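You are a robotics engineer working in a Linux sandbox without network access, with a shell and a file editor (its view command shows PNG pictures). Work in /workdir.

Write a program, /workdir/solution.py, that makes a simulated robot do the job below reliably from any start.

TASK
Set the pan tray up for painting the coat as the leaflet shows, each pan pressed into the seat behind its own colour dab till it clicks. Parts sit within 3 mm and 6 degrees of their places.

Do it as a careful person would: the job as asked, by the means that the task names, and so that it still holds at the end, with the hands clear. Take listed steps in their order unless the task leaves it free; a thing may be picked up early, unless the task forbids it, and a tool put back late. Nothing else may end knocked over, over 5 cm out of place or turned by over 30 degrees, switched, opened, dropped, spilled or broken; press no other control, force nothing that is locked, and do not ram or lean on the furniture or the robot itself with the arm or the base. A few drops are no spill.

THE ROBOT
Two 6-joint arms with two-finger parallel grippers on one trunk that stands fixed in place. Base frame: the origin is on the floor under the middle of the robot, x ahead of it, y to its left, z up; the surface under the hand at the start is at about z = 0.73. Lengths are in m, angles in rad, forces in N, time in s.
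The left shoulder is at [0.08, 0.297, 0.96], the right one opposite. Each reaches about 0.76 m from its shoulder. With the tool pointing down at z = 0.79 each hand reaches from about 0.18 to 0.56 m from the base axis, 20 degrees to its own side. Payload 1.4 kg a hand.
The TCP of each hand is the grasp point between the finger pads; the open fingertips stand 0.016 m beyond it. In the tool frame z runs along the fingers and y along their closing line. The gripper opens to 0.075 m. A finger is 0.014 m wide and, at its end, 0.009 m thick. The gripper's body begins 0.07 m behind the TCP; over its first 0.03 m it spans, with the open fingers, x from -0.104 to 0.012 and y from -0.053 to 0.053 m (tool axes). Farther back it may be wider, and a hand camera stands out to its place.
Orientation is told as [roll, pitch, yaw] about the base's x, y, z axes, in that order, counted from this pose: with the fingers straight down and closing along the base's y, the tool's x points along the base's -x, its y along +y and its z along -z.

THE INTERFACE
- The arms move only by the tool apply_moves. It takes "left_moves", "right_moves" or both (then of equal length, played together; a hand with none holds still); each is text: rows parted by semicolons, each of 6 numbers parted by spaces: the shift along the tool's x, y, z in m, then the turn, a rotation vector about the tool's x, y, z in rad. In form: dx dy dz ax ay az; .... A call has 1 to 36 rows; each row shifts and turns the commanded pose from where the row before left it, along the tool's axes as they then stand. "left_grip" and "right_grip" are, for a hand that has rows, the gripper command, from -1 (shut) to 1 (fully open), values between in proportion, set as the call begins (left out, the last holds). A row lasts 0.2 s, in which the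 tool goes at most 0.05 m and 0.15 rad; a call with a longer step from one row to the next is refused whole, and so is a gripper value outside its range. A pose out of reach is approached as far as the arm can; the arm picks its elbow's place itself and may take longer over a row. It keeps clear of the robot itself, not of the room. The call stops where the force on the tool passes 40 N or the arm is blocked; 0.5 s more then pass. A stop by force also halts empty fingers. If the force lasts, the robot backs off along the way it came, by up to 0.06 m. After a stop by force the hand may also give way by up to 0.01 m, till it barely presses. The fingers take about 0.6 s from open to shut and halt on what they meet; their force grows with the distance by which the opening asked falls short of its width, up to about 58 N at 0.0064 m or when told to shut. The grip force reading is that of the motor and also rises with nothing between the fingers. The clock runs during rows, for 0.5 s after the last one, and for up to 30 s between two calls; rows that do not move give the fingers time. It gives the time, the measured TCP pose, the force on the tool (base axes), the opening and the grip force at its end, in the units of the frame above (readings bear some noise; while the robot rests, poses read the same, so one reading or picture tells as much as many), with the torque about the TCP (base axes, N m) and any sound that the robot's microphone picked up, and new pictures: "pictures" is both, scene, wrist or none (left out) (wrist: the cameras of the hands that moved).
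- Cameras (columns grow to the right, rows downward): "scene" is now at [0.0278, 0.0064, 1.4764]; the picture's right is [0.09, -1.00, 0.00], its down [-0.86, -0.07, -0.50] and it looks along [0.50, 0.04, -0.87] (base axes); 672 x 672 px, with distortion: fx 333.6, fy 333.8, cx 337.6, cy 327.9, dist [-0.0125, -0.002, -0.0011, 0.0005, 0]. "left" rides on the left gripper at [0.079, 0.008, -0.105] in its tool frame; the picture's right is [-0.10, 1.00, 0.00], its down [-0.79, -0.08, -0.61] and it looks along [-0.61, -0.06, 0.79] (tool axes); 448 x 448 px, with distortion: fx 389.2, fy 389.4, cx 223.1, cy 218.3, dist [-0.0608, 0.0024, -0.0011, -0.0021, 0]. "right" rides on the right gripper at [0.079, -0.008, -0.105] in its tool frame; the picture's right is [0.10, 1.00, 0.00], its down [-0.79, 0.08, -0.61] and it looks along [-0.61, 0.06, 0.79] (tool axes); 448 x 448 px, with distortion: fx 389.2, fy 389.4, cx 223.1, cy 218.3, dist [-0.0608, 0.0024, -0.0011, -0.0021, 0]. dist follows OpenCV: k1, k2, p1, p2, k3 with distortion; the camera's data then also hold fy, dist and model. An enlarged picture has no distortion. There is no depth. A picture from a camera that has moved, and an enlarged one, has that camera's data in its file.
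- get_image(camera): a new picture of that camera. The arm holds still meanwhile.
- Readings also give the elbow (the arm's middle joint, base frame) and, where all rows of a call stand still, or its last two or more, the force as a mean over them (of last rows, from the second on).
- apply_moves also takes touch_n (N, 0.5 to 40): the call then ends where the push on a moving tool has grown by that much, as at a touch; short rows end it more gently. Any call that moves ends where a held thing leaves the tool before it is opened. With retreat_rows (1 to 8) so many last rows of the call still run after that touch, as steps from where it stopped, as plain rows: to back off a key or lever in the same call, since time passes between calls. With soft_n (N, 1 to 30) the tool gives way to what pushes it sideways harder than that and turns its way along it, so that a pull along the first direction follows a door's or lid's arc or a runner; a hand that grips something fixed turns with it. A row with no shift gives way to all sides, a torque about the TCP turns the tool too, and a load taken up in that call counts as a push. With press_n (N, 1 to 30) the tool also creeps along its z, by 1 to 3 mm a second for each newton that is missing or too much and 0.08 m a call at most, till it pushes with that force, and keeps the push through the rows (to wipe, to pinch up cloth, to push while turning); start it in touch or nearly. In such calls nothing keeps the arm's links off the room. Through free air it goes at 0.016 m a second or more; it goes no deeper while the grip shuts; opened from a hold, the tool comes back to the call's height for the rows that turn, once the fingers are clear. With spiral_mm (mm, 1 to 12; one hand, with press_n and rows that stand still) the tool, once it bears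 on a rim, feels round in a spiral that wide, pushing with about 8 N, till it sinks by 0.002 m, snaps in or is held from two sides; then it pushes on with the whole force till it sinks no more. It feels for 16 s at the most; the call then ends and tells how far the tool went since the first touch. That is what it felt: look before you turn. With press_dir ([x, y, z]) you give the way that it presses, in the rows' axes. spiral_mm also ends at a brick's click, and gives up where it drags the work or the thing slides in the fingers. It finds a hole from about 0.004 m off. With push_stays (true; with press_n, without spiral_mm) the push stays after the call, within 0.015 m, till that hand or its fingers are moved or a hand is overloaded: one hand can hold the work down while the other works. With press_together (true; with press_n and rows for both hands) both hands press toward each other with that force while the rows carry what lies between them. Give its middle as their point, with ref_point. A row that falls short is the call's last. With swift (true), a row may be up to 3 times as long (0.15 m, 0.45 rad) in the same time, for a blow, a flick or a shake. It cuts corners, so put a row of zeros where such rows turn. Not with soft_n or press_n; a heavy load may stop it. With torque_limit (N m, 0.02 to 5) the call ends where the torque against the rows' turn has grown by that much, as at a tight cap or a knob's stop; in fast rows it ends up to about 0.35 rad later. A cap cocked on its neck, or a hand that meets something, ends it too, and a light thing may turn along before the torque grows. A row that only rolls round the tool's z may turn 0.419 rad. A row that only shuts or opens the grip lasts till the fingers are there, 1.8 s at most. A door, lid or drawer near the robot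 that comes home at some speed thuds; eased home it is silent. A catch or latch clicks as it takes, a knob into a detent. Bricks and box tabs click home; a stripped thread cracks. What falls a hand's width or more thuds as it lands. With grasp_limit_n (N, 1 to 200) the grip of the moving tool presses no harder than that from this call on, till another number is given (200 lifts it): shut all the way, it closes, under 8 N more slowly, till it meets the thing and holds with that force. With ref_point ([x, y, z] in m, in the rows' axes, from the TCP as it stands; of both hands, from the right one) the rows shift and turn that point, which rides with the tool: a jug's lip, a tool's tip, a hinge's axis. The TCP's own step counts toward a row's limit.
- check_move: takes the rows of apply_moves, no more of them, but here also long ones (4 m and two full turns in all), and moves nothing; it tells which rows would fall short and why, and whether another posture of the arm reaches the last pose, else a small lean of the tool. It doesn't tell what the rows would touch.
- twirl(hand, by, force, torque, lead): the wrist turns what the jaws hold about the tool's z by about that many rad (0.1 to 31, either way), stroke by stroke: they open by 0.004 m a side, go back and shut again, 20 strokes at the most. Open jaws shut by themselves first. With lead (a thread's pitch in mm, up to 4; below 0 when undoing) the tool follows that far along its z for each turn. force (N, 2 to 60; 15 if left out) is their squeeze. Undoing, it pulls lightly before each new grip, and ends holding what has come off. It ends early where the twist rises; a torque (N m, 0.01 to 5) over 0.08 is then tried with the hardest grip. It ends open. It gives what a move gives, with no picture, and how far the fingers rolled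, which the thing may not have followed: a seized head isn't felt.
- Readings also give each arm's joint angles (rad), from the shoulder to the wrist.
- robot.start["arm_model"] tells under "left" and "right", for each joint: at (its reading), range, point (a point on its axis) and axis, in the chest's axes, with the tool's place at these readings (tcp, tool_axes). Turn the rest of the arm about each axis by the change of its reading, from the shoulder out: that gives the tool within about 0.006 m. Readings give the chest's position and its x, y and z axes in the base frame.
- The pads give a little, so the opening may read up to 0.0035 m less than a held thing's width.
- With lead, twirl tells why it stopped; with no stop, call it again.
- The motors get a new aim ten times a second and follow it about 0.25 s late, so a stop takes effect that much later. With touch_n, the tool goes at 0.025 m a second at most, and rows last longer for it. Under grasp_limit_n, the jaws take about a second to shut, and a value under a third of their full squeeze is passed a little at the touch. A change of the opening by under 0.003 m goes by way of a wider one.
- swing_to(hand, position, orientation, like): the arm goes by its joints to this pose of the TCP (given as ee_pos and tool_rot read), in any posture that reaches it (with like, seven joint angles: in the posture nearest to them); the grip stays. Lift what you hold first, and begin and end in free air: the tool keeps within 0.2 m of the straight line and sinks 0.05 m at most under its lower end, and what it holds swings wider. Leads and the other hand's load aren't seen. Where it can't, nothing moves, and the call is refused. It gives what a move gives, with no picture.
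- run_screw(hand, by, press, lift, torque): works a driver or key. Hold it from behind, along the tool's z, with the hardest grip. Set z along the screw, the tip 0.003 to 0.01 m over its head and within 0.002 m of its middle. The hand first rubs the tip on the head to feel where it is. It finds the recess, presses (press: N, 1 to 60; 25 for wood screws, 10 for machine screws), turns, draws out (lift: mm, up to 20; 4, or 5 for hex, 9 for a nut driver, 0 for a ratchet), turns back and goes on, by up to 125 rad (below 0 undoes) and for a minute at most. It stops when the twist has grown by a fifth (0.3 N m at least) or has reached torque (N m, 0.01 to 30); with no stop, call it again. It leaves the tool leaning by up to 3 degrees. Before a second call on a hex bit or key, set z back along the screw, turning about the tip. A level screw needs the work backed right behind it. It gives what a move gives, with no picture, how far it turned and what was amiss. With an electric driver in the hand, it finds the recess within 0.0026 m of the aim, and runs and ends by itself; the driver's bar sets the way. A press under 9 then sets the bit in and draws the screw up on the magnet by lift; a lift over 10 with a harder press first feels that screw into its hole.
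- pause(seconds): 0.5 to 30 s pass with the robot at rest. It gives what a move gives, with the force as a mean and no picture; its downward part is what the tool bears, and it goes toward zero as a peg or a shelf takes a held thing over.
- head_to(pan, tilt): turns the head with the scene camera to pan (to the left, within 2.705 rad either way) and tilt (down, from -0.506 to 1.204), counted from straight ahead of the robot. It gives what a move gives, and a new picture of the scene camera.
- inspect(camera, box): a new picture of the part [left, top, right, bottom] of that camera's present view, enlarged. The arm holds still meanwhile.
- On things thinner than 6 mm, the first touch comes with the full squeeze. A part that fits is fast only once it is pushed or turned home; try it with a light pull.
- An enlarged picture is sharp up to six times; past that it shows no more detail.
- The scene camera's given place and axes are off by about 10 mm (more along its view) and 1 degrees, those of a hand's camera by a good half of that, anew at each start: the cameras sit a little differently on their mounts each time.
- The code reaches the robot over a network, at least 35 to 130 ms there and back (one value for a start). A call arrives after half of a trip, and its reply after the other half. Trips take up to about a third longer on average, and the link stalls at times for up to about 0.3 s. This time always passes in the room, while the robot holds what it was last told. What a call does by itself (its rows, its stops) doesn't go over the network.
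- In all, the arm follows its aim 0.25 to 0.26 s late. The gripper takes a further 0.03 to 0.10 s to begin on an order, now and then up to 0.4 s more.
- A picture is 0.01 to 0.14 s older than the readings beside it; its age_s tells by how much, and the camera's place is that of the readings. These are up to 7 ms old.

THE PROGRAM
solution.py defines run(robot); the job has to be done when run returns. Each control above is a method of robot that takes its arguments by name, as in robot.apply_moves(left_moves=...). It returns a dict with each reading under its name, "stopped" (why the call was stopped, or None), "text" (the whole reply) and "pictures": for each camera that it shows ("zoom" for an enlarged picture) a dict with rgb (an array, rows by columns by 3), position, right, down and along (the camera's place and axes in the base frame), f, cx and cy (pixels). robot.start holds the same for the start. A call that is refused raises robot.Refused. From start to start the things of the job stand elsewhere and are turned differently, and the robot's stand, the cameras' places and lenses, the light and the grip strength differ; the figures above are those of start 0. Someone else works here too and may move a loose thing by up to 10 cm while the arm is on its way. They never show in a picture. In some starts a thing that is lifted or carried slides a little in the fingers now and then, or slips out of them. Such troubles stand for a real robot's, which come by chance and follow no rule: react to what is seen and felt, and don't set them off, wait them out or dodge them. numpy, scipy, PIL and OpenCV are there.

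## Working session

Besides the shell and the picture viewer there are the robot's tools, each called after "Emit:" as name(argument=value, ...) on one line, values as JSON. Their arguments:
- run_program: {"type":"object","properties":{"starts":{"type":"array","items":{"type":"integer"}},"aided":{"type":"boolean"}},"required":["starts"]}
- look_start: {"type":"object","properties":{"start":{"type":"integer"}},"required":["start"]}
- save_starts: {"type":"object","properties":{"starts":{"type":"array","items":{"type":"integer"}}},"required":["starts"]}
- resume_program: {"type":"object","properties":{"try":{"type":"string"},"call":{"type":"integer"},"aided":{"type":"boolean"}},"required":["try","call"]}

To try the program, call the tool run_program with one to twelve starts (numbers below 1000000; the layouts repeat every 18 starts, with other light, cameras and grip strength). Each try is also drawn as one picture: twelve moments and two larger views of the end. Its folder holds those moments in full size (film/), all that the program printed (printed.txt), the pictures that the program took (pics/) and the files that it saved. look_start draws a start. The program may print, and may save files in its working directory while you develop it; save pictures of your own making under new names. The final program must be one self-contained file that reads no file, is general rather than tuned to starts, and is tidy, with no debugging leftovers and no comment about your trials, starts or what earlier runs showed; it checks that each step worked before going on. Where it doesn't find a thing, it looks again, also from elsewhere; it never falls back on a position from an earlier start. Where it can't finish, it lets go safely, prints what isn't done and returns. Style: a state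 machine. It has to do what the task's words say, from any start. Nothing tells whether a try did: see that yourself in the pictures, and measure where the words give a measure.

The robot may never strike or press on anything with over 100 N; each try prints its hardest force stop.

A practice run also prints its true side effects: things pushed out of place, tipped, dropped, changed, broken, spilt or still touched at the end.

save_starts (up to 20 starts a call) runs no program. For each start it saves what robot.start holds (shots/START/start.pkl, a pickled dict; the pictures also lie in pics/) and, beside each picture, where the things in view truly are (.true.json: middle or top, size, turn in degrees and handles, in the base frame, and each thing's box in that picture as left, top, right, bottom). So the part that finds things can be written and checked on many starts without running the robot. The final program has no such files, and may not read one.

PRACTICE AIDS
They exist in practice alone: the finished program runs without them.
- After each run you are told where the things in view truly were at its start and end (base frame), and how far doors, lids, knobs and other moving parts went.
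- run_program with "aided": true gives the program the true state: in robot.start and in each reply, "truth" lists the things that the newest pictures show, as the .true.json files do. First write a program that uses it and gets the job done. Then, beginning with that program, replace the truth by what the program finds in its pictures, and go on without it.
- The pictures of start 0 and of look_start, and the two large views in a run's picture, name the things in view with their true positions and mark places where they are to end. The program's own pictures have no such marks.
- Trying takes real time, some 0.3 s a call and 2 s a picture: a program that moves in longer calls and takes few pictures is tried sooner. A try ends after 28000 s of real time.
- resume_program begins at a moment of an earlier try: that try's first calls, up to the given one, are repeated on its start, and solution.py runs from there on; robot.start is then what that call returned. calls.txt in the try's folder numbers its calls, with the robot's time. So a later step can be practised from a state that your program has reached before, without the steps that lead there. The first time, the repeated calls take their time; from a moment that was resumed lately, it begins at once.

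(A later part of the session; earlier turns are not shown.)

View /tmp/a.png

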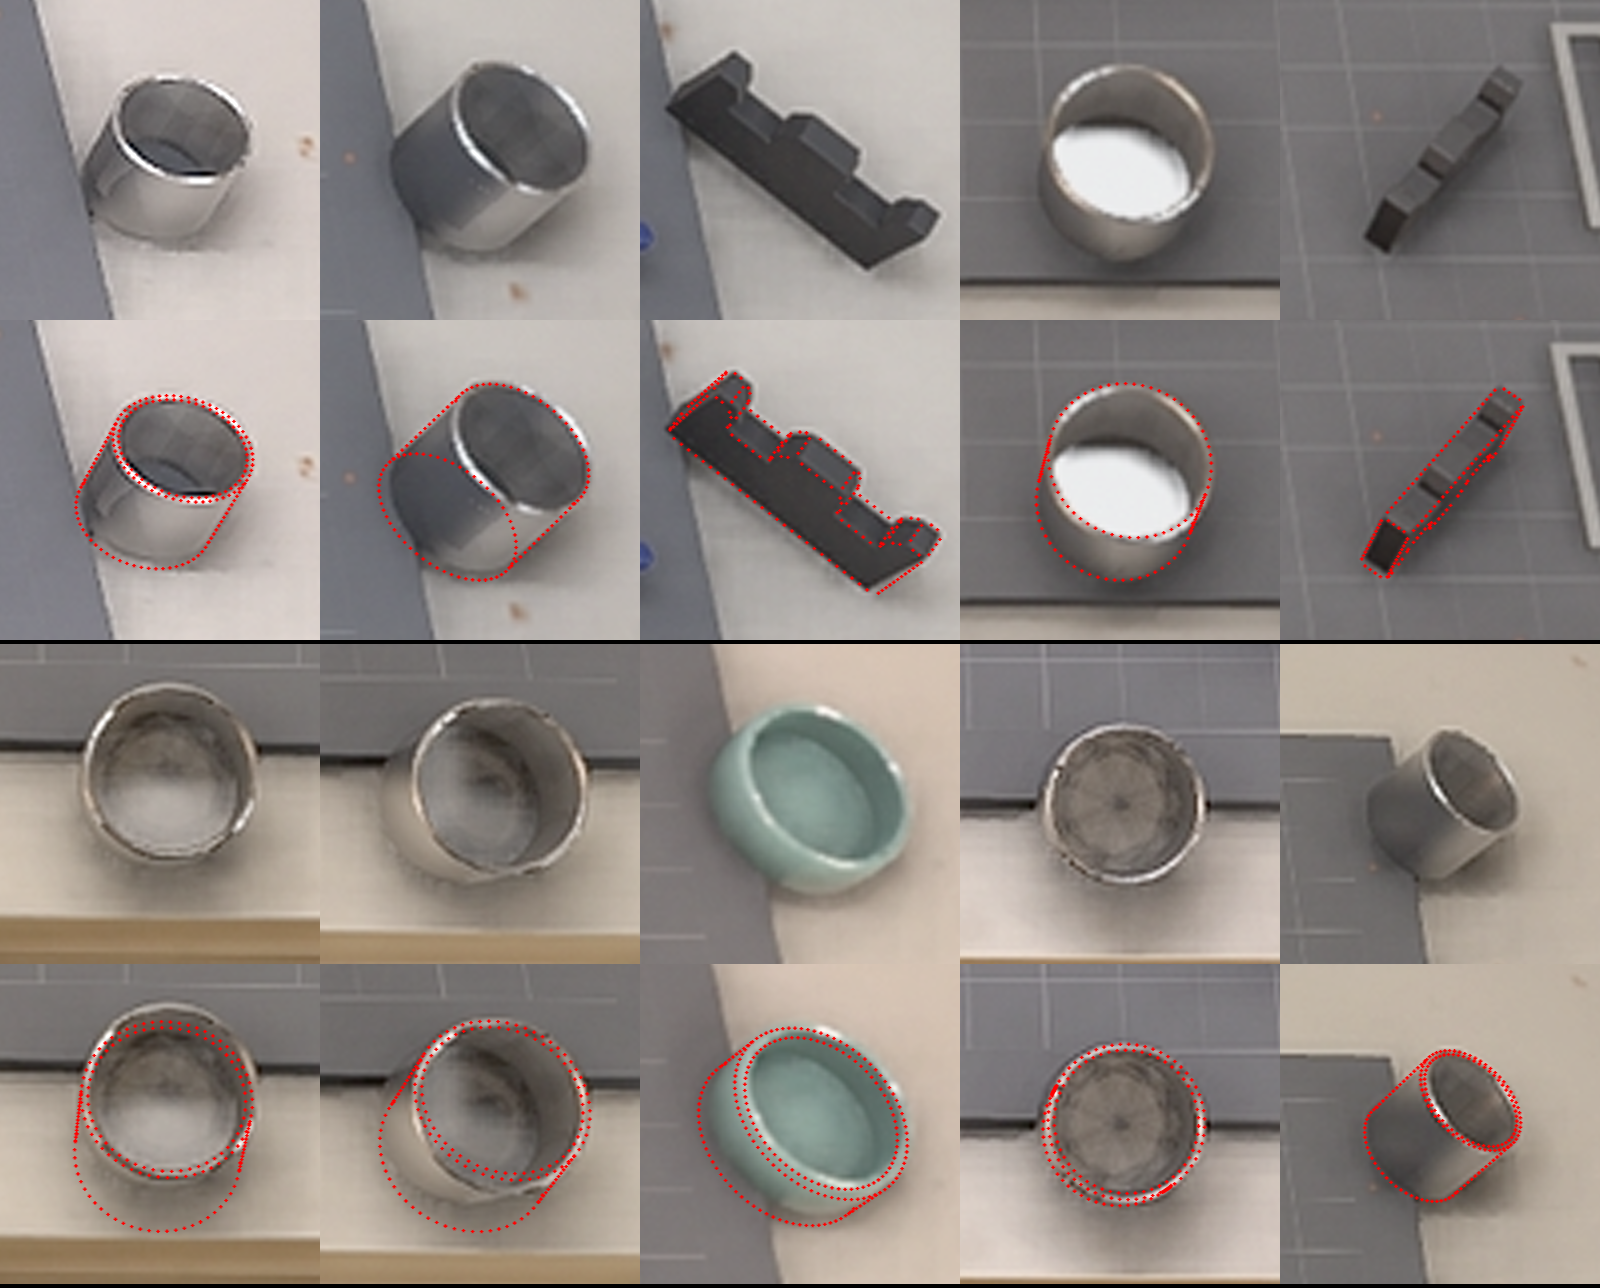

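```bash
cd /workdir && ls src dev && wc -l src/* && cat src/p1_geometry.py src/p2_shapes.py
```

```text
dev:
ba.py
c3.py
c4.py
c5.py
c6.py
c7.py
c8.py
c9.py
cal1.pkl
cal1.py
cal2.py
cams.pkl
e1.py
e2.py
e3.py
e4.py
explib.py
geo0.py
kin.py
kin0.py
lib.py
mont.py
t1.py
t2.py
t3.py
truth.json
truth2.json
vis0.py

src:
p1_geometry.py
p2_shapes.py
p3_vision.py
p4_world.py
  156 src/p1_geometry.py
  131 src/p2_shapes.py
  207 src/p3_vision.py
  239 src/p4_world.py
  733 total
"""Sets the pan tray up as its leaflet shows.

The scene camera finds the tray and the parts, a planner picks a hand and a hold for each part
(by way of a free spot on the mat where one hold will not do), and the hand's camera steers the
grasp and the insertion. Lengths are in mm and angles in degrees; a pose is a 4 x 4 matrix.
"""
import itertools

import cv2
import numpy as np
from scipy.optimize import linear_sum_assignment
from scipy.spatial import ConvexHull
from scipy.spatial.transform import Rotation

# ---------------------------------------------------------------------------------- geometry

X, Y, Z = np.eye(3)
norm = np.linalg.norm


def pose(place=(0, 0, 0), turn=(0, 0, 0)):
    """The pose at a place, turned by a rotation vector or matrix."""
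    T = np.eye(4)
    T[:3, 3] = place
    T[:3, :3] = turn if np.ndim(turn) == 2 else Rotation.from_rotvec(turn, degrees=True).as_matrix()
    return T


def spin(axis, angle):
    return pose(turn=axis * angle)


def inv(T):
    return np.linalg.inv(T)


def apply(T, points):
    """Points carried by a pose, or by each of a stack of poses."""
    return points @ np.swapaxes(T[..., :3, :3], -1, -2) + T[..., None, :3, 3]


def gap(A, B):
    """Shift and rotation vector, in the outer frame's axes, that take pose A to pose B."""
    turn = Rotation.from_matrix(B[:3, :3] @ A[:3, :3].T).as_rotvec(degrees=True)
    return np.r_[B[:3, 3] - A[:3, 3], turn]


def moved(T, by):
    return pose(T[:3, 3] + by[:3], pose(turn=by[3:])[:3, :3] @ T[:3, :3])


def raised(T, height):
    return pose(Z * height) @ T


def tilt(T):
    return np.degrees(np.arccos(np.clip(T[..., 2, 2], -1, 1)))


def corners(low, high):
    return np.array(list(itertools.product(*zip(low, high))), float)


def circle(centre, radius, count):
    angle = np.arange(count) * 2 * np.pi / count
    return np.add(centre, radius * np.c_[np.cos(angle), np.sin(angle), 0 * angle])


def hull(points):
    """The planes of the convex solid round some points, repeated to a fixed count."""
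    planes = np.unique(ConvexHull(points).equations.round(6), axis=0)
    return np.resize(planes, (20, 4))


def hidden(points, eye, solids, swell):
    """Which points lie behind one of the convex solids, swollen by so much, as seen from the eye."""
    if not len(solids):
        return np.zeros(len(points), bool)
    solids = np.asarray(solids)
    start = np.einsum("pi,sji->psj", points, solids[..., :3]) + solids[..., 3] - swell
    end = solids[..., :3] @ eye + solids[..., 3] - swell
    cross = start / np.where(start == end, 1e-9, start - end)
    enter = np.where(start >= end, cross, 0).max(2)
    leave = np.where(start < end, cross, 1).min(2)
    return (np.maximum(enter, 0) < np.minimum(leave, 1)).any(1)


class Shape:
    """What a camera can make out of a thing: its edges, its tinted faces and what it hides."""

    def __init__(self, half=(0, 0, 0), step=2.0):
        self.half = np.array(half, float)
        self.step = step
        self.edges = np.zeros((0, 9))       # point, tangent, side from which alone it shows
        self.lathe = np.zeros((0, 3))       # station on the axis, radius, slope
        self.axis = Z
        self.solids = []
        self.skin = np.zeros((0, 3))        # where its colour shows
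        self.round = False
        self.same = [pose()]                # turns that leave it looking the same
        self.stances = [pose()]             # the ways in which it can lie, the right one first

    def bulk(self):
        """Points all over the outside of the shape."""
        grid = np.array(list(itertools.product(*(np.linspace(-1, 1, int(h / 2.5) + 2) for h in self.half))))
        grid = grid[abs(grid).max(1) == 1]
        if self.round:
            grid[:, :2] *= (abs(grid[:, :2]).max(1) / (norm(grid[:, :2], axis=1) + 1e-9))[:, None]
        return grid * self.half

    def path(self, points, facing=(0, 0, 0)):
        points = np.array(points, float)
            count = max(1, int(norm(b - a) / self.step))
            part = (np.arange(count) + 1.0)[:, None] / (count + 1)
            rest = np.tile(np.r_[(b - a) / norm(b - a), facing], (count, 1))
            self.edges = np.r_[self.edges, np.c_[a + part * (b - a), rest]]

    def frame(self, centre, half_x, half_y, facing=0):
        """A level rectangle; facing 1 or -1 shows each side from outside or inside only."""
        for out, along in ((X * half_x, Y * half_y), (Y * half_y, X * half_x)):
            for side in (1, -1):
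                middle = np.add(centre, side * out)
                self.path([middle - along, middle + along], facing * side * out / norm(out))

    def ring(self, centre, radius, facing=0):
        out = circle((0, 0, 0), 1, int(2 * np.pi * radius / self.step))
        self.edges = np.r_[self.edges, np.c_[centre + radius * out, np.cross(Z, out), facing * out]]

    def turned(self, axis, profile):
        """The outline of a round body from its profile of (station, radius)."""
        self.axis = axis
        for a, b in zip(np.array(profile, float), profile[1:]):
            count = max(1, int((b[0] - a[0]) / self.step))
            part = (np.arange(count) + 1.0)[:, None] / (count + 1)
            slope = np.full(count, (b[1] - a[1]) / (b[0] - a[0]))
            self.lathe = np.r_[self.lathe, np.c_[a + part * (b - a), slope]]

    def seen_from(self, eye):
        """Points and tangents of the edges that show from an eye in the shape's own frame."""
        edges = self.edges
        sight = eye - edges[:, :3]
        facing = (sight * edges[:, 6:]).sum(1) / norm(sight, axis=1)
        edges = edges[(facing > 0.1) | ~edges[:, 6:].any(1)]
        found = [edges[~hidden(edges[:, :3], eye, self.solids, -0.2), :6]]
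        across = eye - self.axis * (eye @ self.axis)
        station, radius, slope = self.lathe.T[:, :, None]
        cos = (radius + slope * (eye @ self.axis - station)) / (norm(across) + 1e-9)
        across /= norm(across) + 1e-9
        for side in (1, -1):
            out = cos * across + side * np.sqrt(abs(1 - cos ** 2)) * np.cross(self.axis, across)
            tangent = (self.axis + slope * out) / np.hypot(1, slope)
            found.append(np.c_[station * self.axis + radius * out, tangent][abs(cos[:, 0]) < 0.9])
        found = np.concatenate(found)
        return found[:, :3], found[:, 3:]

# ------------------------------------------------------------------ the things and their places

MAT_TOP, MAT_THICKNESS = 738.0, 8.0
PLATE = 11.0                                # the tray's floor over the mat
SEATS = [(x, 108.0 - 37 * k) for x in (68.0, 4.0) for k in range(5)]    # the back row first
DAB_BEFORE_SEAT = 27.5
RINGS = [(67.9, -98.1), (7.9, -98.1), (-60.1, -98.1)]
SLOT, FIXED_REST = (-64.2, 52.1), (-64.2, -21.9)
NOTCH, NOTCH_FLOOR = 14.0, 16.0
BRUSH_MIDDLE = 24.1
# What stands fast, in the tray's frame: x, y, half length, half width, top.
FIXTURES = [(40, -200, 260, 637, -MAT_THICKNESS), (-10, 0, 170, 350, 0), (0, 0, 100, 135, PLATE),
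            (*SEATS[2], 21, 91, PLATE + 3.5), (*SEATS[7], 21, 91, PLATE + 3.5),
            (4, -98, 88, 30, PLATE + 4.7), (*SLOT, 30.6, 8, PLATE + 5.6),
            (*FIXED_REST, 27, 4, PLATE + 24), (20, -295, 31, 8, 6)]
FIXTURES += [(x + post, y, 3.5, 4, 16 if post else 8)
             for x in (-124, -64) for y in (-217, -287) for post in (-9, 0, 9)]
# Lightness and chroma against the mat.
WHITE, STEEL, BLACK = (0.9, 0.01, 0.03, -0.04), (-0.2, 0.04, 0.01, -0.05), (-0.8, 0.03, 0, -0.03)
TEAL, BLUE, YELLOW = (0.1, -0.15, 0.1, 0.05), (-0.3, -0.3, -0.14, 0.44), (0.15, 0.75, 0.42, -1.17)


def add_rest(shape, centre):
    half = np.array([(27, -12), (27, 12), (22.5, 12), (19.4, 8), (19.4, 4), (8.6, 4), (8.6, 8), (5.6, 12)])
    profile = np.r_[half, half[::-1] * (-1, 1), half[:1]]
    faces = [np.insert(profile, 1, side, axis=1) + centre for side in (-4, 4)]
    for points in faces + list(np.stack(faces, 1)[:-1]):
        shape.path(points)
    for piece in ([(-27, -12), (27, -12), (-27, 4), (27, 4)],
                  [(-8.6, 0), (8.6, 0), (-8.6, 8), (8.6, 8), (-5.6, 12), (5.6, 12)],
                  [(27, 0), (19.4, 0), (19.4, 8), (22.5, 12), (27, 12)],
                  [(-27, 0), (-19.4, 0), (-19.4, 8), (-22.5, 12), (-27, 12)]):
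        shape.solids.append(hull(np.add([(x, y, z) for x, z in piece for y in (-4, 4)], centre)))


def tray_shape():
    shape = Shape((100, 135, 35), step=4.0)
    walls = [(seat, 17.3, 12.45, 3.45, -1) for seat in SEATS]
    walls += [(seat, 21.0, 91.1, 3.45, 1) for seat in (SEATS[2], SEATS[7])]
    walls += [(SLOT, 27.5, 4.6, 5.6, -1), (SLOT, 30.6, 8.0, 5.6, 1)]
    for place, half_x, half_y, height, facing in walls:
        shape.frame((*place, PLATE + height), half_x, half_y)
        if half_y > 5:
            shape.frame((*place, PLATE), half_x, half_y, facing)
    for place, bore in zip(RINGS, (19.43, 19.43, 26.43)):
        for radius, facing in ((bore, -1), (bore + 3.55, 1)):
            shape.ring((*place, PLATE + 4.7), radius)
            shape.ring((*place, PLATE), radius, facing)
    add_rest(shape, (*FIXED_REST, PLATE + 12))
    shape.frame((-0.5, 0, PLATE - 0.5), 99.1, 133.9, -1)
    shape.solids.append(hull(corners((-100, -135, 0), (100, 135, PLATE - 0.5))))
    return shape


def pan_shape():
    shape = Shape((17, 12, 7))
    for height in (7, -7):
        shape.frame((0, 0, height), 17, 12)
    shape.frame((0, 0, 7), 15.5, 10.5)
    for low, high in corners(-shape.half, shape.half).reshape(4, 2, 3):
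        shape.path([low, high])
    shape.solids = [hull(corners(-shape.half, shape.half))]
    shape.skin = np.array([(x, y, 7.0) for x in (-11, 0, 11) for y in (-6, 0, 6)])
    shape.same.append(spin(Z, 180))
    shape.stances += [spin(X, 90), spin(X, 180), spin(Y, 90)]
    return shape


def cup_shape(radius, height, wall):
    shape = Shape((radius, radius, height / 2))
    shape.round = True
    shape.ring(Z * height / 2, radius)
    shape.ring(Z * height / 2, radius - wall)
    shape.ring(-Z * height / 2, radius)
    shape.turned(Z, [(-height / 2, radius), (height / 2, radius)])
    shape.solids = [hull(np.r_[circle(Z * height / 2, radius, 18), circle(-Z * height / 2, radius, 18)])]
    shape.skin = circle((0, 0, 0), radius * 0.7, 12)
    shape.same = [spin(Z, yaw) for yaw in range(0, 360, 15)]
    shape.stances += [spin(X, 90), spin(X, 180)]
    return shape


def rest_shape():
    shape = Shape((27, 4, 12))
    add_rest(shape, (0, 0, 0))
    shape.skin = np.array([(x, 0, z) for x in range(-24, 25, 8) for z in (-6, 2)], float)
    shape.same.append(spin(Z, 180))
    shape.stances += [spin(X, 90), spin(X, 180)]
    return shape


def brush_shape():
    shape = Shape((80, 5, 5))
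    shape.turned(X, [(-78, 3.3), (-58, 5), (40, 5), (59, 3.7), (66, 4), (79, 0.8)])
    for station, radius in ((-79.5, 2), (40, 5), (59.5, 3.7)):
        hoop = circle((0, 0, station), radius, 12)[:, ::-1]
        for a, b in zip(hoop, np.roll(hoop, 1, axis=0)):
            shape.path([a, b], (a + b) * (0, 1, 1) / (2 * radius))
    shape.solids = [hull(corners((-80, -4.5, -4.5), (80, 4.5, 4.5)))]
    shape.skin = np.outer(np.arange(-76, 40, 6), X)
    shape.same.append(spin(X, 180))
    return shape


def hand_shape(opening):
    """The fingers and the gripper's body in the tool frame."""
    shape = Shape()
    for side in (1, -1):
        def spot(x, out, z):
            return x, side * (opening / 2 + out), z
        shape.path([spot(8.2, 1.67, 11.2), spot(8.4, 6.18, -15.1), spot(8.6, 22.57, -54.9)])
        if opening > 60:
            shape.path([spot(-2.8, -1.46, 11.2), spot(-41.1, 0.95, -28.9)])
        levels = [[spot(x, out, z) for x in (8.5, back) for out in (inner, outer)] for z, back, inner, outer
                  in ((15, -3, -1, 1.5), (-15, -28, 0, 6.2), (-70, -80, 0, 29))]
        shape.solids += [hull(levels[0] + levels[1]), hull(levels[1] + levels[2])]
    shape.solids.append(hull(corners((-104, -53, -100), (10, 53, -66))))
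    return shape


TRAY, PAN, REST, BRUSH = tray_shape(), pan_shape(), rest_shape(), brush_shape()
DIPPER, DISH = cup_shape(19, 30, 1.5), cup_shape(26, 18, 3)
MAT = Shape((170, 350, 0), step=6.0)
MAT.frame((-10, 0, 0), 170, 350)
TRAY_ON_MAT = Shape(step=8.0)               # as much as a picture of the whole table shows
TRAY_ON_MAT.frame((-10, 0, 0), 170, 350)
TRAY_ON_MAT.frame((0, 0, PLATE - 2), 100, 135)
LEAFLET = Shape((4, 210, 150), step=5.0)    # from the middle of its foot, z up along the sheet
LEAFLET.path([(0, 210, 120), (0, 210, 0), (0, -210, 0), (0, -210, 120)])
LEAFLET_SLANT = 25.0
```

```bash
cd /workdir && cat src/p3_vision.py
```

```text
# ------------------------------------------------------------------------------------ vision

class View:
    """A picture with its camera: pose in the world, lens, and the things that block its sight."""

    def __init__(self, picture, camera=None):
        self.rgb = picture["rgb"]
        self.smooth = cv2.GaussianBlur(self.rgb.astype(np.float32), (0, 0), 0.6)
        self.size = np.array(self.rgb.shape[1::-1])
        self.focal = np.array([picture["f"], picture.get("fy", picture["f"])])
        self.centre = np.array([picture["cx"], picture["cy"]])
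        self.lens = picture.get("dist", np.zeros(5))
        u, _, v = np.linalg.svd(np.c_[picture["right"], picture["down"], picture["along"]])
        self.told = pose(1000 * np.array(picture["position"]), u @ v)
        self.camera = self.told if camera is None else camera
        self.blocks = []                    # (pose in the camera's frame, shape)
        self.strokes = None
        self.grey = np.full(3, 98.0)

    def block(self, T, shape):
        self.blocks.append((inv(self.camera) @ T, shape))

    def project(self, points):
        local = (points - self.camera[:3, 3]) @ self.camera[:3, :3]
        flat = local[..., :2] / np.maximum(local[..., 2:], 10)
        if self.lens.any():
            k1, k2, p1, p2, k3 = self.lens
            r = np.minimum((flat * flat).sum(-1, keepdims=True), 2.5)
            flat = flat * (1 + r * (k1 + r * (k2 + r * k3)) + 2 * flat @ [[p2], [p1]]) + r * (p2, p1)
        return flat * self.focal + self.centre

    def slopes(self, points):
        """Pixels per mm that points move in the picture along each world axis."""
        axes = self.camera[:3, :3].T
        local = ((points - self.camera[:3, 3]) @ axes.T)[..., None]
        depth = np.maximum(local[..., 2:, :], 10)
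        return self.focal[:, None] * (axes[:2] - local[..., :2, :] / depth * axes[2]) / depth

    def shows(self, points, border=4):
        """Which world points lie in the picture and are not behind a known thing."""
        pixels = self.project(points)
        clear = ((pixels >= border) & (pixels < self.size - 1 - border)).all(1)
        for T, shape in self.blocks:
            back = inv(self.camera @ T)
            clear[clear] = ~hidden(apply(back, points[clear]), inv(T)[:3, 3], shape.solids, 1.0)
        return clear

    def outline(self, shape, T, whole=False):
        """The edges of a shape that show: own-frame points, pixels and normals in the picture."""
        points, tangents = shape.seen_from((inv(T) @ self.camera)[:3, 3])
        if not whole:
            clear = self.shows(apply(T, points))
            points, tangents = points[clear], tangents[clear]
        pixels = self.project(apply(T, points))
        along = self.project(apply(T, points + 0.1 * tangents)) - pixels
        return points, pixels, along[:, ::-1] * (-1, 1) / (norm(along, axis=1)[:, None] + 1e-12)

    def share(self, shape, T):
        """How much of a shape's outline the picture shows."""
        return self.shows(apply(T, self.outline(shape, T, whole=True)[0])).mean()

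    def sample(self, pixels, image=None):
        pixels = np.asarray(pixels, np.float32)
        return cv2.remap(self.smooth if image is None else image, pixels[..., 0], pixels[..., 1],
                         cv2.INTER_CUBIC, borderMode=cv2.BORDER_REPLICATE)

    def colour(self, points):
        return np.median(self.sample(self.project(points)[None])[0], axis=0)

    def tones(self, colours):
        """Lightness and chroma against the mat's colour, which cancels the light."""
        ratio = np.log(np.maximum(colours, 4) / self.grey)
        return np.concatenate([ratio.mean(-1, keepdims=True), ratio - ratio.mean(-1, keepdims=True)], -1)

    def erase(self, shape, T):
        """Takes a thing that is accounted for out of the search for others."""
        pixels = np.round(self.outline(shape, T)[1] / 2 - 0.25).astype(np.int32)
        for strokes in self.stroke_maps() if len(pixels) else []:
            if len(shape.skin):
                cv2.fillConvexPoly(strokes, cv2.convexHull(pixels), -0.05)
            for pixel in pixels:
                cv2.circle(strokes, pixel, 1, 0, -1)

    def edges_near(self, pixels, normals, reach):
        """For each pixel, how far along its normal the likeliest edge lies, and how sure it is."""
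        steps = np.arange(-reach - 1, reach + 1.01, 0.5)
        across = pixels[:, None] + normals[:, None] * steps[:, None]
        along = normals[:, None, ::-1] * (-1, 1)
        profile = sum(self.sample(across + k * along) for k in (-2, -1, 0, 1, 2)) / 5
        rise = norm(profile[:, 2:] - profile[:, :-2], axis=2) / np.sqrt(3)
        before, peak, after = rise[:, :-2], rise[:, 1:-1], rise[:, 2:]
        merit = np.sqrt(peak) * np.exp(-0.5 * (steps[2:-2] / (0.6 * reach)) ** 2)
        merit *= (peak >= before) & (peak > after) & (peak > 1.5)
        best = np.arange(len(pixels)), merit.argmax(1)
        bend = np.minimum(before[best] - 2 * peak[best] + after[best], -1e-6)
        offset = steps[2:-2][best[1]] + np.clip((before[best] - after[best]) / bend / 4, -.5, .5)
        return offset, (merit[best] > 0) * np.minimum(peak[best] / 6, 1)

    def stroke_maps(self):
        """How much each spot looks like an edge, at half size, for eight directions of the normal."""
        if self.strokes is None:
            dx, dy = (cv2.Sobel(self.smooth, cv2.CV_32F, *d) / 8 for d in ((1, 0), (0, 1)))
            xx, xy, yy = (dx * dx).mean(2), (dx * dy).mean(2), (dy * dy).mean(2)
            total = xx + yy + 1e-3
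            self.strokes = []
            for angle in np.arange(8) * np.pi / 8:
                cos, sin = float(np.cos(angle)), float(np.sin(angle))
                share = (xx * cos ** 2 + 2 * xy * cos * sin + yy * sin ** 2) / total
                stroke = halved(total / (total + 16) * share * share * share)
                near, wide = (cv2.GaussianBlur(stroke, (0, 0), blur) for blur in (0.6, 4))
                self.strokes.append(near - 0.7 * wide)
        return self.strokes


def halved(image):
    return cv2.resize(image, None, fx=0.5, fy=0.5, interpolation=cv2.INTER_AREA)


def window_mean(maps, pixels, reach):
    """The mean, over pixels and their half-size maps, of the square windows round them."""
    total = np.zeros((2 * reach + 1, 2 * reach + 1), np.float32)
    for image, (u, v) in zip(maps, (np.round(pixels / 2 - 0.25).astype(int) - reach).tolist()):
        piece = image[max(v, 0):max(v + 2 * reach + 1, 0), max(u, 0):max(u + 2 * reach + 1, 0)]
        top, left = max(-v, 0), max(-u, 0)
        total[top:top + piece.shape[0], left:left + piece.shape[1]] += piece
    return total / max(len(pixels), 1)


def slide(view, shape, T, reach, depth=1.0, tint=None, count=1):
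    """Slides a shape's outline over the picture by up to reach mm: the best (merit, pose) pairs.

    depth weighs a change of height against a level shift; tint is a map of the shape's colour.
    """
    points, pixels, normals = view.outline(shape, T, whole=tint is not None)
    if len(pixels) < 12:
        return []
    every = slice(None, None, len(pixels) // (200 if tint is None else 70) + 1)
    middle = norm(pixels - pixels.mean(0), axis=1).argmin()
    anchor = apply(T, points[[middle]])[0]
    scale = norm(view.slopes(anchor)) / 2.8
    radius = int(reach * scale) + 1
    ways = np.round(np.arctan2(normals[:, 1], normals[:, 0]) * 8 / np.pi).astype(int) % 8
    merit = window_mean([view.stroke_maps()[way] for way in ways[every]], pixels[every], radius)
    if tint is not None:
        spots = view.project(apply(T, shape.skin))
        merit += 0.25 * window_mean([tint] * len(spots), spots, radius)
    found = []
    for _ in range(count):
        _, best, _, at = cv2.minMaxLoc(merit)
        cv2.circle(merit, at, int(8 * scale), -1, -1)
        point, target = anchor.copy(), pixels[middle] + 2 * (np.array(at) - radius)
        for _ in range(2):
            slopes = view.slopes(point)
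            loose = (slopes * (1, 1, depth ** 2 + 1e-4)).T
            point += loose @ np.linalg.solve(slopes @ loose, target - view.project(point))
        found.append((best, pose(point - anchor, np.eye(3)) @ T))
    return found


def fit(views, shape, T, spread, prior=None, reaches=(5, 4, 3, 2, 1.5, 1.5)):
    """Draws a shape's edges onto those in the pictures, held to a prior pose by its spread.

    Gives the pose, the share of its edges that the pictures bear out, and the pose's spread.
    """
    prior = T if prior is None else prior
    stiffness = np.diag(1 / np.square(spread, dtype=float))
    for reach in reaches:
        pairs = []
        for view in views:
            points, pixels, normals = view.outline(shape, T)
            if len(points):
                offset, sure = view.edges_near(pixels, normals, reach)
                pairs.append((view, points, pixels + normals * offset[:, None], normals, sure))
        if sum(len(pair[1]) for pair in pairs) < 12:
            return T, 0.0, np.array(spread, float)
        sure = np.concatenate([pair[4] for pair in pairs])
        for _ in range(3):
            rows, misses = [], []
            for view, points, targets, normals, _ in pairs:
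                world = apply(T, points)
                pull = np.einsum("pi,pij->pj", normals, view.slopes(world))
                rows.append(np.c_[pull, np.radians(np.cross(world - T[:3, 3], pull))])
                misses.append(((targets - view.project(world)) * normals).sum(1))
            rows, misses = np.concatenate(rows), np.concatenate(misses)
            weights = sure / (1 + (misses / (0.4 * reach)) ** 2) ** 2
            knowledge = rows.T @ (rows * weights[:, None]) + stiffness
            T = moved(T, np.linalg.solve(knowledge, rows.T @ (weights * misses)
                                         + stiffness @ gap(T, prior)))
    support = np.mean(sure / (1 + (misses / 1.0) ** 4))
    return T, support, np.sqrt(np.diag(inv(knowledge)))


def locate(view, shape, prior, spread, reach):
    """Like fit, for a shape that may lie up to reach mm from its prior and turned a little."""
    tries = [prior]
    if spread[5] > 1 and not shape.round:
        tries += [moved(prior, np.r_[0, 0, 0, 0, 0, side * spread[5]]) for side in (1, -1)]
    found = [pair for T in tries for pair in slide(view, shape, T, reach, spread[2] / spread[0])]
    starts = [T for _, T in sorted(found, key=lambda pair: -pair[0])[:2]] + [prior]
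    return max((fit([view], shape, T, spread, prior) for T in starts), key=lambda result: result[1])


def unlike(tones, tone):
    """How far tones lie from a thing's own, in units of what light and gloss can do to it."""
    chroma = norm(tones[..., 1:] - tone[1:], axis=-1) / (0.06 + 0.25 * norm(tone[1:]))
    return np.hypot(chroma, (tones[..., 0] - tone[0]) / 0.5)
```

```bash
cd /workdir && cat src/p4_world.py
```

```text
# ------------------------------------------------------------------------------- the work place

TIPS = np.array([pose()] + [pose(turn=axis * angle) for axis in circle((0, 0, 0), 1, 12) for angle in range(4, 33, 4)])


class Part:
    """A loose thing: how it looks, where it lies (T, None while unknown) and where it belongs."""

    def __init__(self, name, shape, tone, goal, depth):
        self.name, self.shape, self.tone = name, shape, np.array(tone)
        self.goal = goal
        self.depth = depth                  # how far it sinks past the rim of its seat
        self.bulk = shape.bulk() * ((1, 0, 1) if shape is BRUSH else 1)
        self.T = None
        self.home = False
        self.tries = 0
        self.failed = []                    # (side, hold) pairs that did not work

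    def off_goal(self, T):
        """The least shift and turn that take a pose of the part to its goal."""
        return gap(T, likest(self.shape, self.goal, T))


def likest(shape, T, other):
    """Among the poses that look the same as T, the one turned least from another."""
    if shape.round or shape is BRUSH:
        turn = (inv(T) @ other)[:3, :3]
        a, b = (0, 1) if shape.round else (1, 2)
        return T @ spin(shape.axis, np.degrees(np.arctan2(turn[b, a] - turn[a, b], turn[a, a] + turn[b, b])))
    return max((T @ same for same in shape.same), key=lambda S: np.sum(S[:3, :3] * other[:3, :3]))


def levelled(shape, T):
    """The nearest pose in which a shape lies flat."""
    if shape is BRUSH:
        return pose(T[:3, 3], Z * np.degrees(np.arctan2(T[1, 0], T[0, 0])))
    up = T[2, :3]
    if shape.round:
        flat = Z * np.sign(up[2]) if abs(up[2]) > 0.7 else up * (1, 1, 0)
    else:
        flat = np.where(abs(up) == abs(up).max(), up, 0)
    turn = Rotation.align_vectors([Z], [T[:3, :3] @ flat / norm(flat)])[0]
    return pose(T[:3, 3], turn.as_matrix() @ T[:3, :3])


def attitudes(shape, tumbled):
    """The turns in which a search tries a shape."""
    if shape is BRUSH:
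        return [] if tumbled else [spin(Z, yaw) for yaw in range(2, 362, 4)]
    if shape.round and not tumbled:
        return [pose()] + [spin(Z, yaw) @ spin(X, 20) for yaw in range(0, 360, 45)]
    return [spin(Z, yaw) @ stance for stance in (shape.stances[1:] if tumbled else shape.stances[:1])
            for yaw in range(0, 360 if abs(stance[2, 2]) < 0.5 else 1 if shape.round else 180, 15)]


class World:
    """The tray, the leaflet and the parts, as the cameras have found them."""

    def __init__(self, tray, leaflet, dabs):
        self.tray, self.leaflet = tray, leaflet

        def part(name, shape, tone, place, floor, depth, yaw=0):
            return Part(name, shape, tone, tray @ pose((*place, floor + shape.half[2]), Z * yaw), depth)

        self.parts = [part(f"pan {k % 5 + 1} of the {('back', 'front')[k // 5]} row", PAN, dab, seat, PLATE, 3.5)
                      for k, (seat, dab) in enumerate(zip(SEATS, dabs))]
        self.parts += [part(f"{name} dipper", DIPPER, STEEL, ring, PLATE, 4.7)
                       for name, ring in zip(("back", "front"), RINGS)]
        self.parts += [part("mixing dish", DISH, TEAL, RINGS[2], PLATE, 4.7),
                       part("brush rest", REST, BLACK, SLOT, PLATE, 5.6)]
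        self.parts += [part(f"{name} brush", BRUSH, tone, (SLOT[0] + side * NOTCH, BRUSH_MIDDLE),
                            PLATE + NOTCH_FLOOR, 5, 90)
                       for name, tone, side in (("blue", BLUE, 1), ("yellow", YELLOW, -1))]

    def floor(self, points):
        """The height of what stands fast under some points."""
        x, y, _ = apply(inv(self.tray), points).T
        heights = np.full(len(points), -MAT_THICKNESS)
        for middle_x, middle_y, half_x, half_y, top in FIXTURES:
            heights[(abs(x - middle_x) <= half_x) & (abs(y - middle_y) <= half_y) & (heights < top)] = top
        return MAT_TOP + heights

    def obstacles(self, but=None):
        """All that a hand must keep clear of, as (pose, half size, whether round)."""
        found = [(self.tray @ pose((x, y, top - 50)), (half_x, half_y, 50), False)
                 for x, y, half_x, half_y, top in FIXTURES]
        found += [(part.T, part.shape.half, part.shape.round)
                  for part in self.parts if part is not but and part.T is not None]
        found += [(self.leaflet @ pose((30, 0, 150)), (35, 215, 160), False),
                  (self.tray @ pose((300, 540, 200)), (300, 100, 400), False),      # the shelf
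                  (pose((0, 0, 825)), (172, 430, 17), False)]                       # the robot's plate
        return found + [(pose((60, y, 930)), (62, 62, 90), True) for y in (-300, 300)]

    def take_light(self, view):
        spots = apply(self.tray, np.array([(x, y, 0) for x in range(-165, 160, 15) for y in range(-340, 341, 20)]))
        spots = spots[view.shows(spots) & (self.floor(spots) == MAT_TOP)]
        if len(spots) > 10:
            view.grey = view.colour(spots)

    def misfit(self, view, part, T):
        """How little the colour seen at a pose is that of the part."""
        spots = apply(T, part.shape.skin)
        spots = spots[view.shows(spots)]
        if len(spots) < 3:
            return 1.0
        tone = view.tones(view.colour(spots))
        if part.shape is PAN and (view.camera[:3, 3] - T[:3, 3]) @ T[:3, 2] < 100:
            return 0.7 + unlike(tone, np.array(WHITE) - (0.3, 0, 0, 0)) / 2
        return unlike(tone, part.tone)

    def rise(self, part, T):
        """How far a pose, or each of a stack, must go up for the part to just touch what is under it."""
        points = apply(T, part.bulk)
        return (self.floor(points.reshape(-1, 3)).reshape(points.shape[:-1]) - points[..., 2]).max(-1)

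    def settle(self, view, part, T):
        """Fits a pose near T in which the part lies level or tipped over an edge: (pose, support)."""
        results = []
        for tipping in (False, True):
            S, sight = T, T[:3, 3] - view.camera[:3, 3]
            for reaches in ((4, 3, 2), (2, 1.5)):
                S = levelled(part.shape, S)
                if tipping:
                    tips = pose(S[:3, 3]) @ TIPS @ pose(turn=S[:3, :3])
                    S = tips[self.rise(part, tips).argmin()]
                for _ in range(3):
                    S = pose(0.8 * sight * self.rise(part, S) / sight[2]) @ S
                lean = 2 if tipping else 0.3
                S, support, _ = fit([view], part.shape, S, (4, 4, 0.7, lean, lean, 8), reaches=reaches)
            results.append((S, support))
            if part.shape is BRUSH or support < 0.3 or np.ptp(self.floor(apply(S, 1.2 * part.bulk))) == 0:
                break
        return max(results, key=lambda result: result[1])

    def sightings(self, view, parts, tumbled):
        """Places in a picture where one of these parts, all of one shape, may lie."""
        shape = parts[0].shape
        tones = [part.tone for part in parts] + ([np.array(WHITE)] if tumbled and shape is PAN else [])
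        seen = view.tones(halved(view.smooth))
        tint = np.max([np.exp(-unlike(seen, tone) ** 2 / 2) for tone in tones], axis=0).astype(np.float32)
        tinted = cv2.erode(tint, np.ones((2, 2))) > 0.5
        turns = [raised(turn, -apply(turn, parts[0].bulk)[:, 2].min()) for turn in attitudes(shape, tumbled)]
        rough = []
        for x, y in itertools.product(range(-150, 400, 150), range(-680, 400, 150)):
            tile = self.tray @ pose((x, y, 0))
            pixels = view.project(apply(tile, corners((-70, -70, 0), (70, 70, 20))))
            (left, top), (right, bottom) = np.clip([pixels.min(0), pixels.max(0)], 0, view.size).astype(int) // 2
            if tinted[top:bottom, left:right].any():
                for turn in turns:
                    rough += slide(view, shape, tile @ turn, 90, 0, tint, 1 + len(parts) // 2)
        chosen = []
        for _, T in sorted(rough, key=lambda pair: -pair[0]):
            close = sum(norm(T[:3, 3] - other[:3, 3]) < 14 for other in chosen)
            if close < 3 and self.on_table(T):
                chosen.append(T)
                if len(chosen) == 3 * len(parts) + 8:
                    break
        found = []
        for T in chosen:
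            T, support = self.settle(view, parts[0], slide(view, shape, T, 6, 0, tint)[0][1])
            merit = slide(view, shape, T, 0, 0, tint)[0][0]
            found.append(((0.6 * support + 0.7 * merit) * min(1, view.share(shape, T) + 0.2), view, T))
        return found

    def on_table(self, T):
        x, y, _ = (inv(self.tray) @ T)[:3, 3]
        behind, along, _ = (inv(self.leaflet) @ T)[:3, 3]
        return -230 < x < 480 and y < 440 and not (behind > -8 and abs(along) < 225 + behind / 2)

    def search(self, views):
        """Checks each part at its last place, and looks all over the pictures for the rest."""
        for view in views:
            self.take_light(view)
            view.erase(TRAY, self.tray)
            view.erase(MAT, self.tray)
        for part in self.parts:
            if part.T is not None:
                self.track(views, part)
        pans, dippers, others = self.parts[:10], self.parts[10:12], self.parts[12:]
        for group in [pans] + [[part] for part in others] + [dippers]:
            found = []
            for tumbled, enough in ((False, 0.72), (True, 0.52)):
                missing = [part for part in group if part.T is None]
                if missing:
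                    found += [item for view in views for item in self.sightings(view, missing, tumbled)]
                    self.assign(views, missing, found, enough)

    def track(self, views, part):
        views = [view for view in views if view.shows(apply(part.T, part.bulk)).all()]
        for view in views:
            T, support, _ = fit([view], part.shape, part.T, (3, 3, 0.3, 1, 1, 3), reaches=(4, 3, 2, 1.5))
            if support > 0.6 and self.misfit(view, part, T) < 2.3:
                part.T = T
                for other in views:
                    other.erase(part.shape, T)
                return
        if views:
            part.T, part.home = None, False

    def assign(self, views, parts, found, enough):
        """Gives each part the sighting that suits it best."""
        taken = [part.T for part in self.parts if part.T is not None]
        distinct = []
        for quality, view, T in sorted(found, key=lambda item: -item[0]):
            suits = [quality - 0.03 * self.misfit(view, part, T) ** 2 for part in parts]
            if max(suits) > enough and all(norm(T[:3, 3] - other[:3, 3]) > 15 for other in taken):
                taken.append(T)
                distinct.append((suits, T))
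        worth = np.array([suits for suits, _ in distinct]).reshape(-1, len(parts)) - enough
        for row, column in zip(*linear_sum_assignment(np.maximum(worth, 0), maximize=True)):
            if worth[row, column] > 0:
                parts[column].T = distinct[row][1]
                for view in views:
                    view.erase(parts[column].shape, parts[column].T)


def find_tray(view):
    """The tray's rough pose from a picture of the whole table, or None."""
    rough = [pair for x in (350, 500) for y in (-100, 50, 200) for yaw in (-8, -4, 0, 4, 8)
             for pair in slide(view, TRAY_ON_MAT, pose((x, y, MAT_TOP), Z * yaw), 100, 0)]
    fits = [fit([view], TRAY_ON_MAT, T, (20, 20, 15, 1.5, 1.5, 4))
            for _, T in sorted(rough, key=lambda pair: -pair[0])[:5]]
    T, support, _ = max(fits, key=lambda result: result[1])
    return T if support > 0.45 else None


def find_leaflet(views, tray):
    rough = [pair for view in views for yaw in np.arange(-14, 15, 1.0)
             for pair in slide(view, LEAFLET, tray @ pose((220, 0, -MAT_THICKNESS), Z * yaw)
                               @ spin(Y, LEAFLET_SLANT), 90, 0, count=2)]
    starts = [T for _, T in sorted(rough, key=lambda pair: -pair[0]) if (inv(tray) @ T)[0, 3] > 175][:12]
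    fits = [fit(views, LEAFLET, T, (10, 10, 0.3, 0.3, 2, 3)) for T in starts]
    return max(fits, key=lambda result: result[1])[0]


def read_dabs(view, tray):
    patch = np.array([(x - DAB_BEFORE_SEAT, y, PLATE) for x in (-1, 0, 1) for y in (-3, 0, 3, 6)])
    return [view.tones(view.colour(apply(tray, patch + (*seat, 0)))) for seat in SEATS]
```

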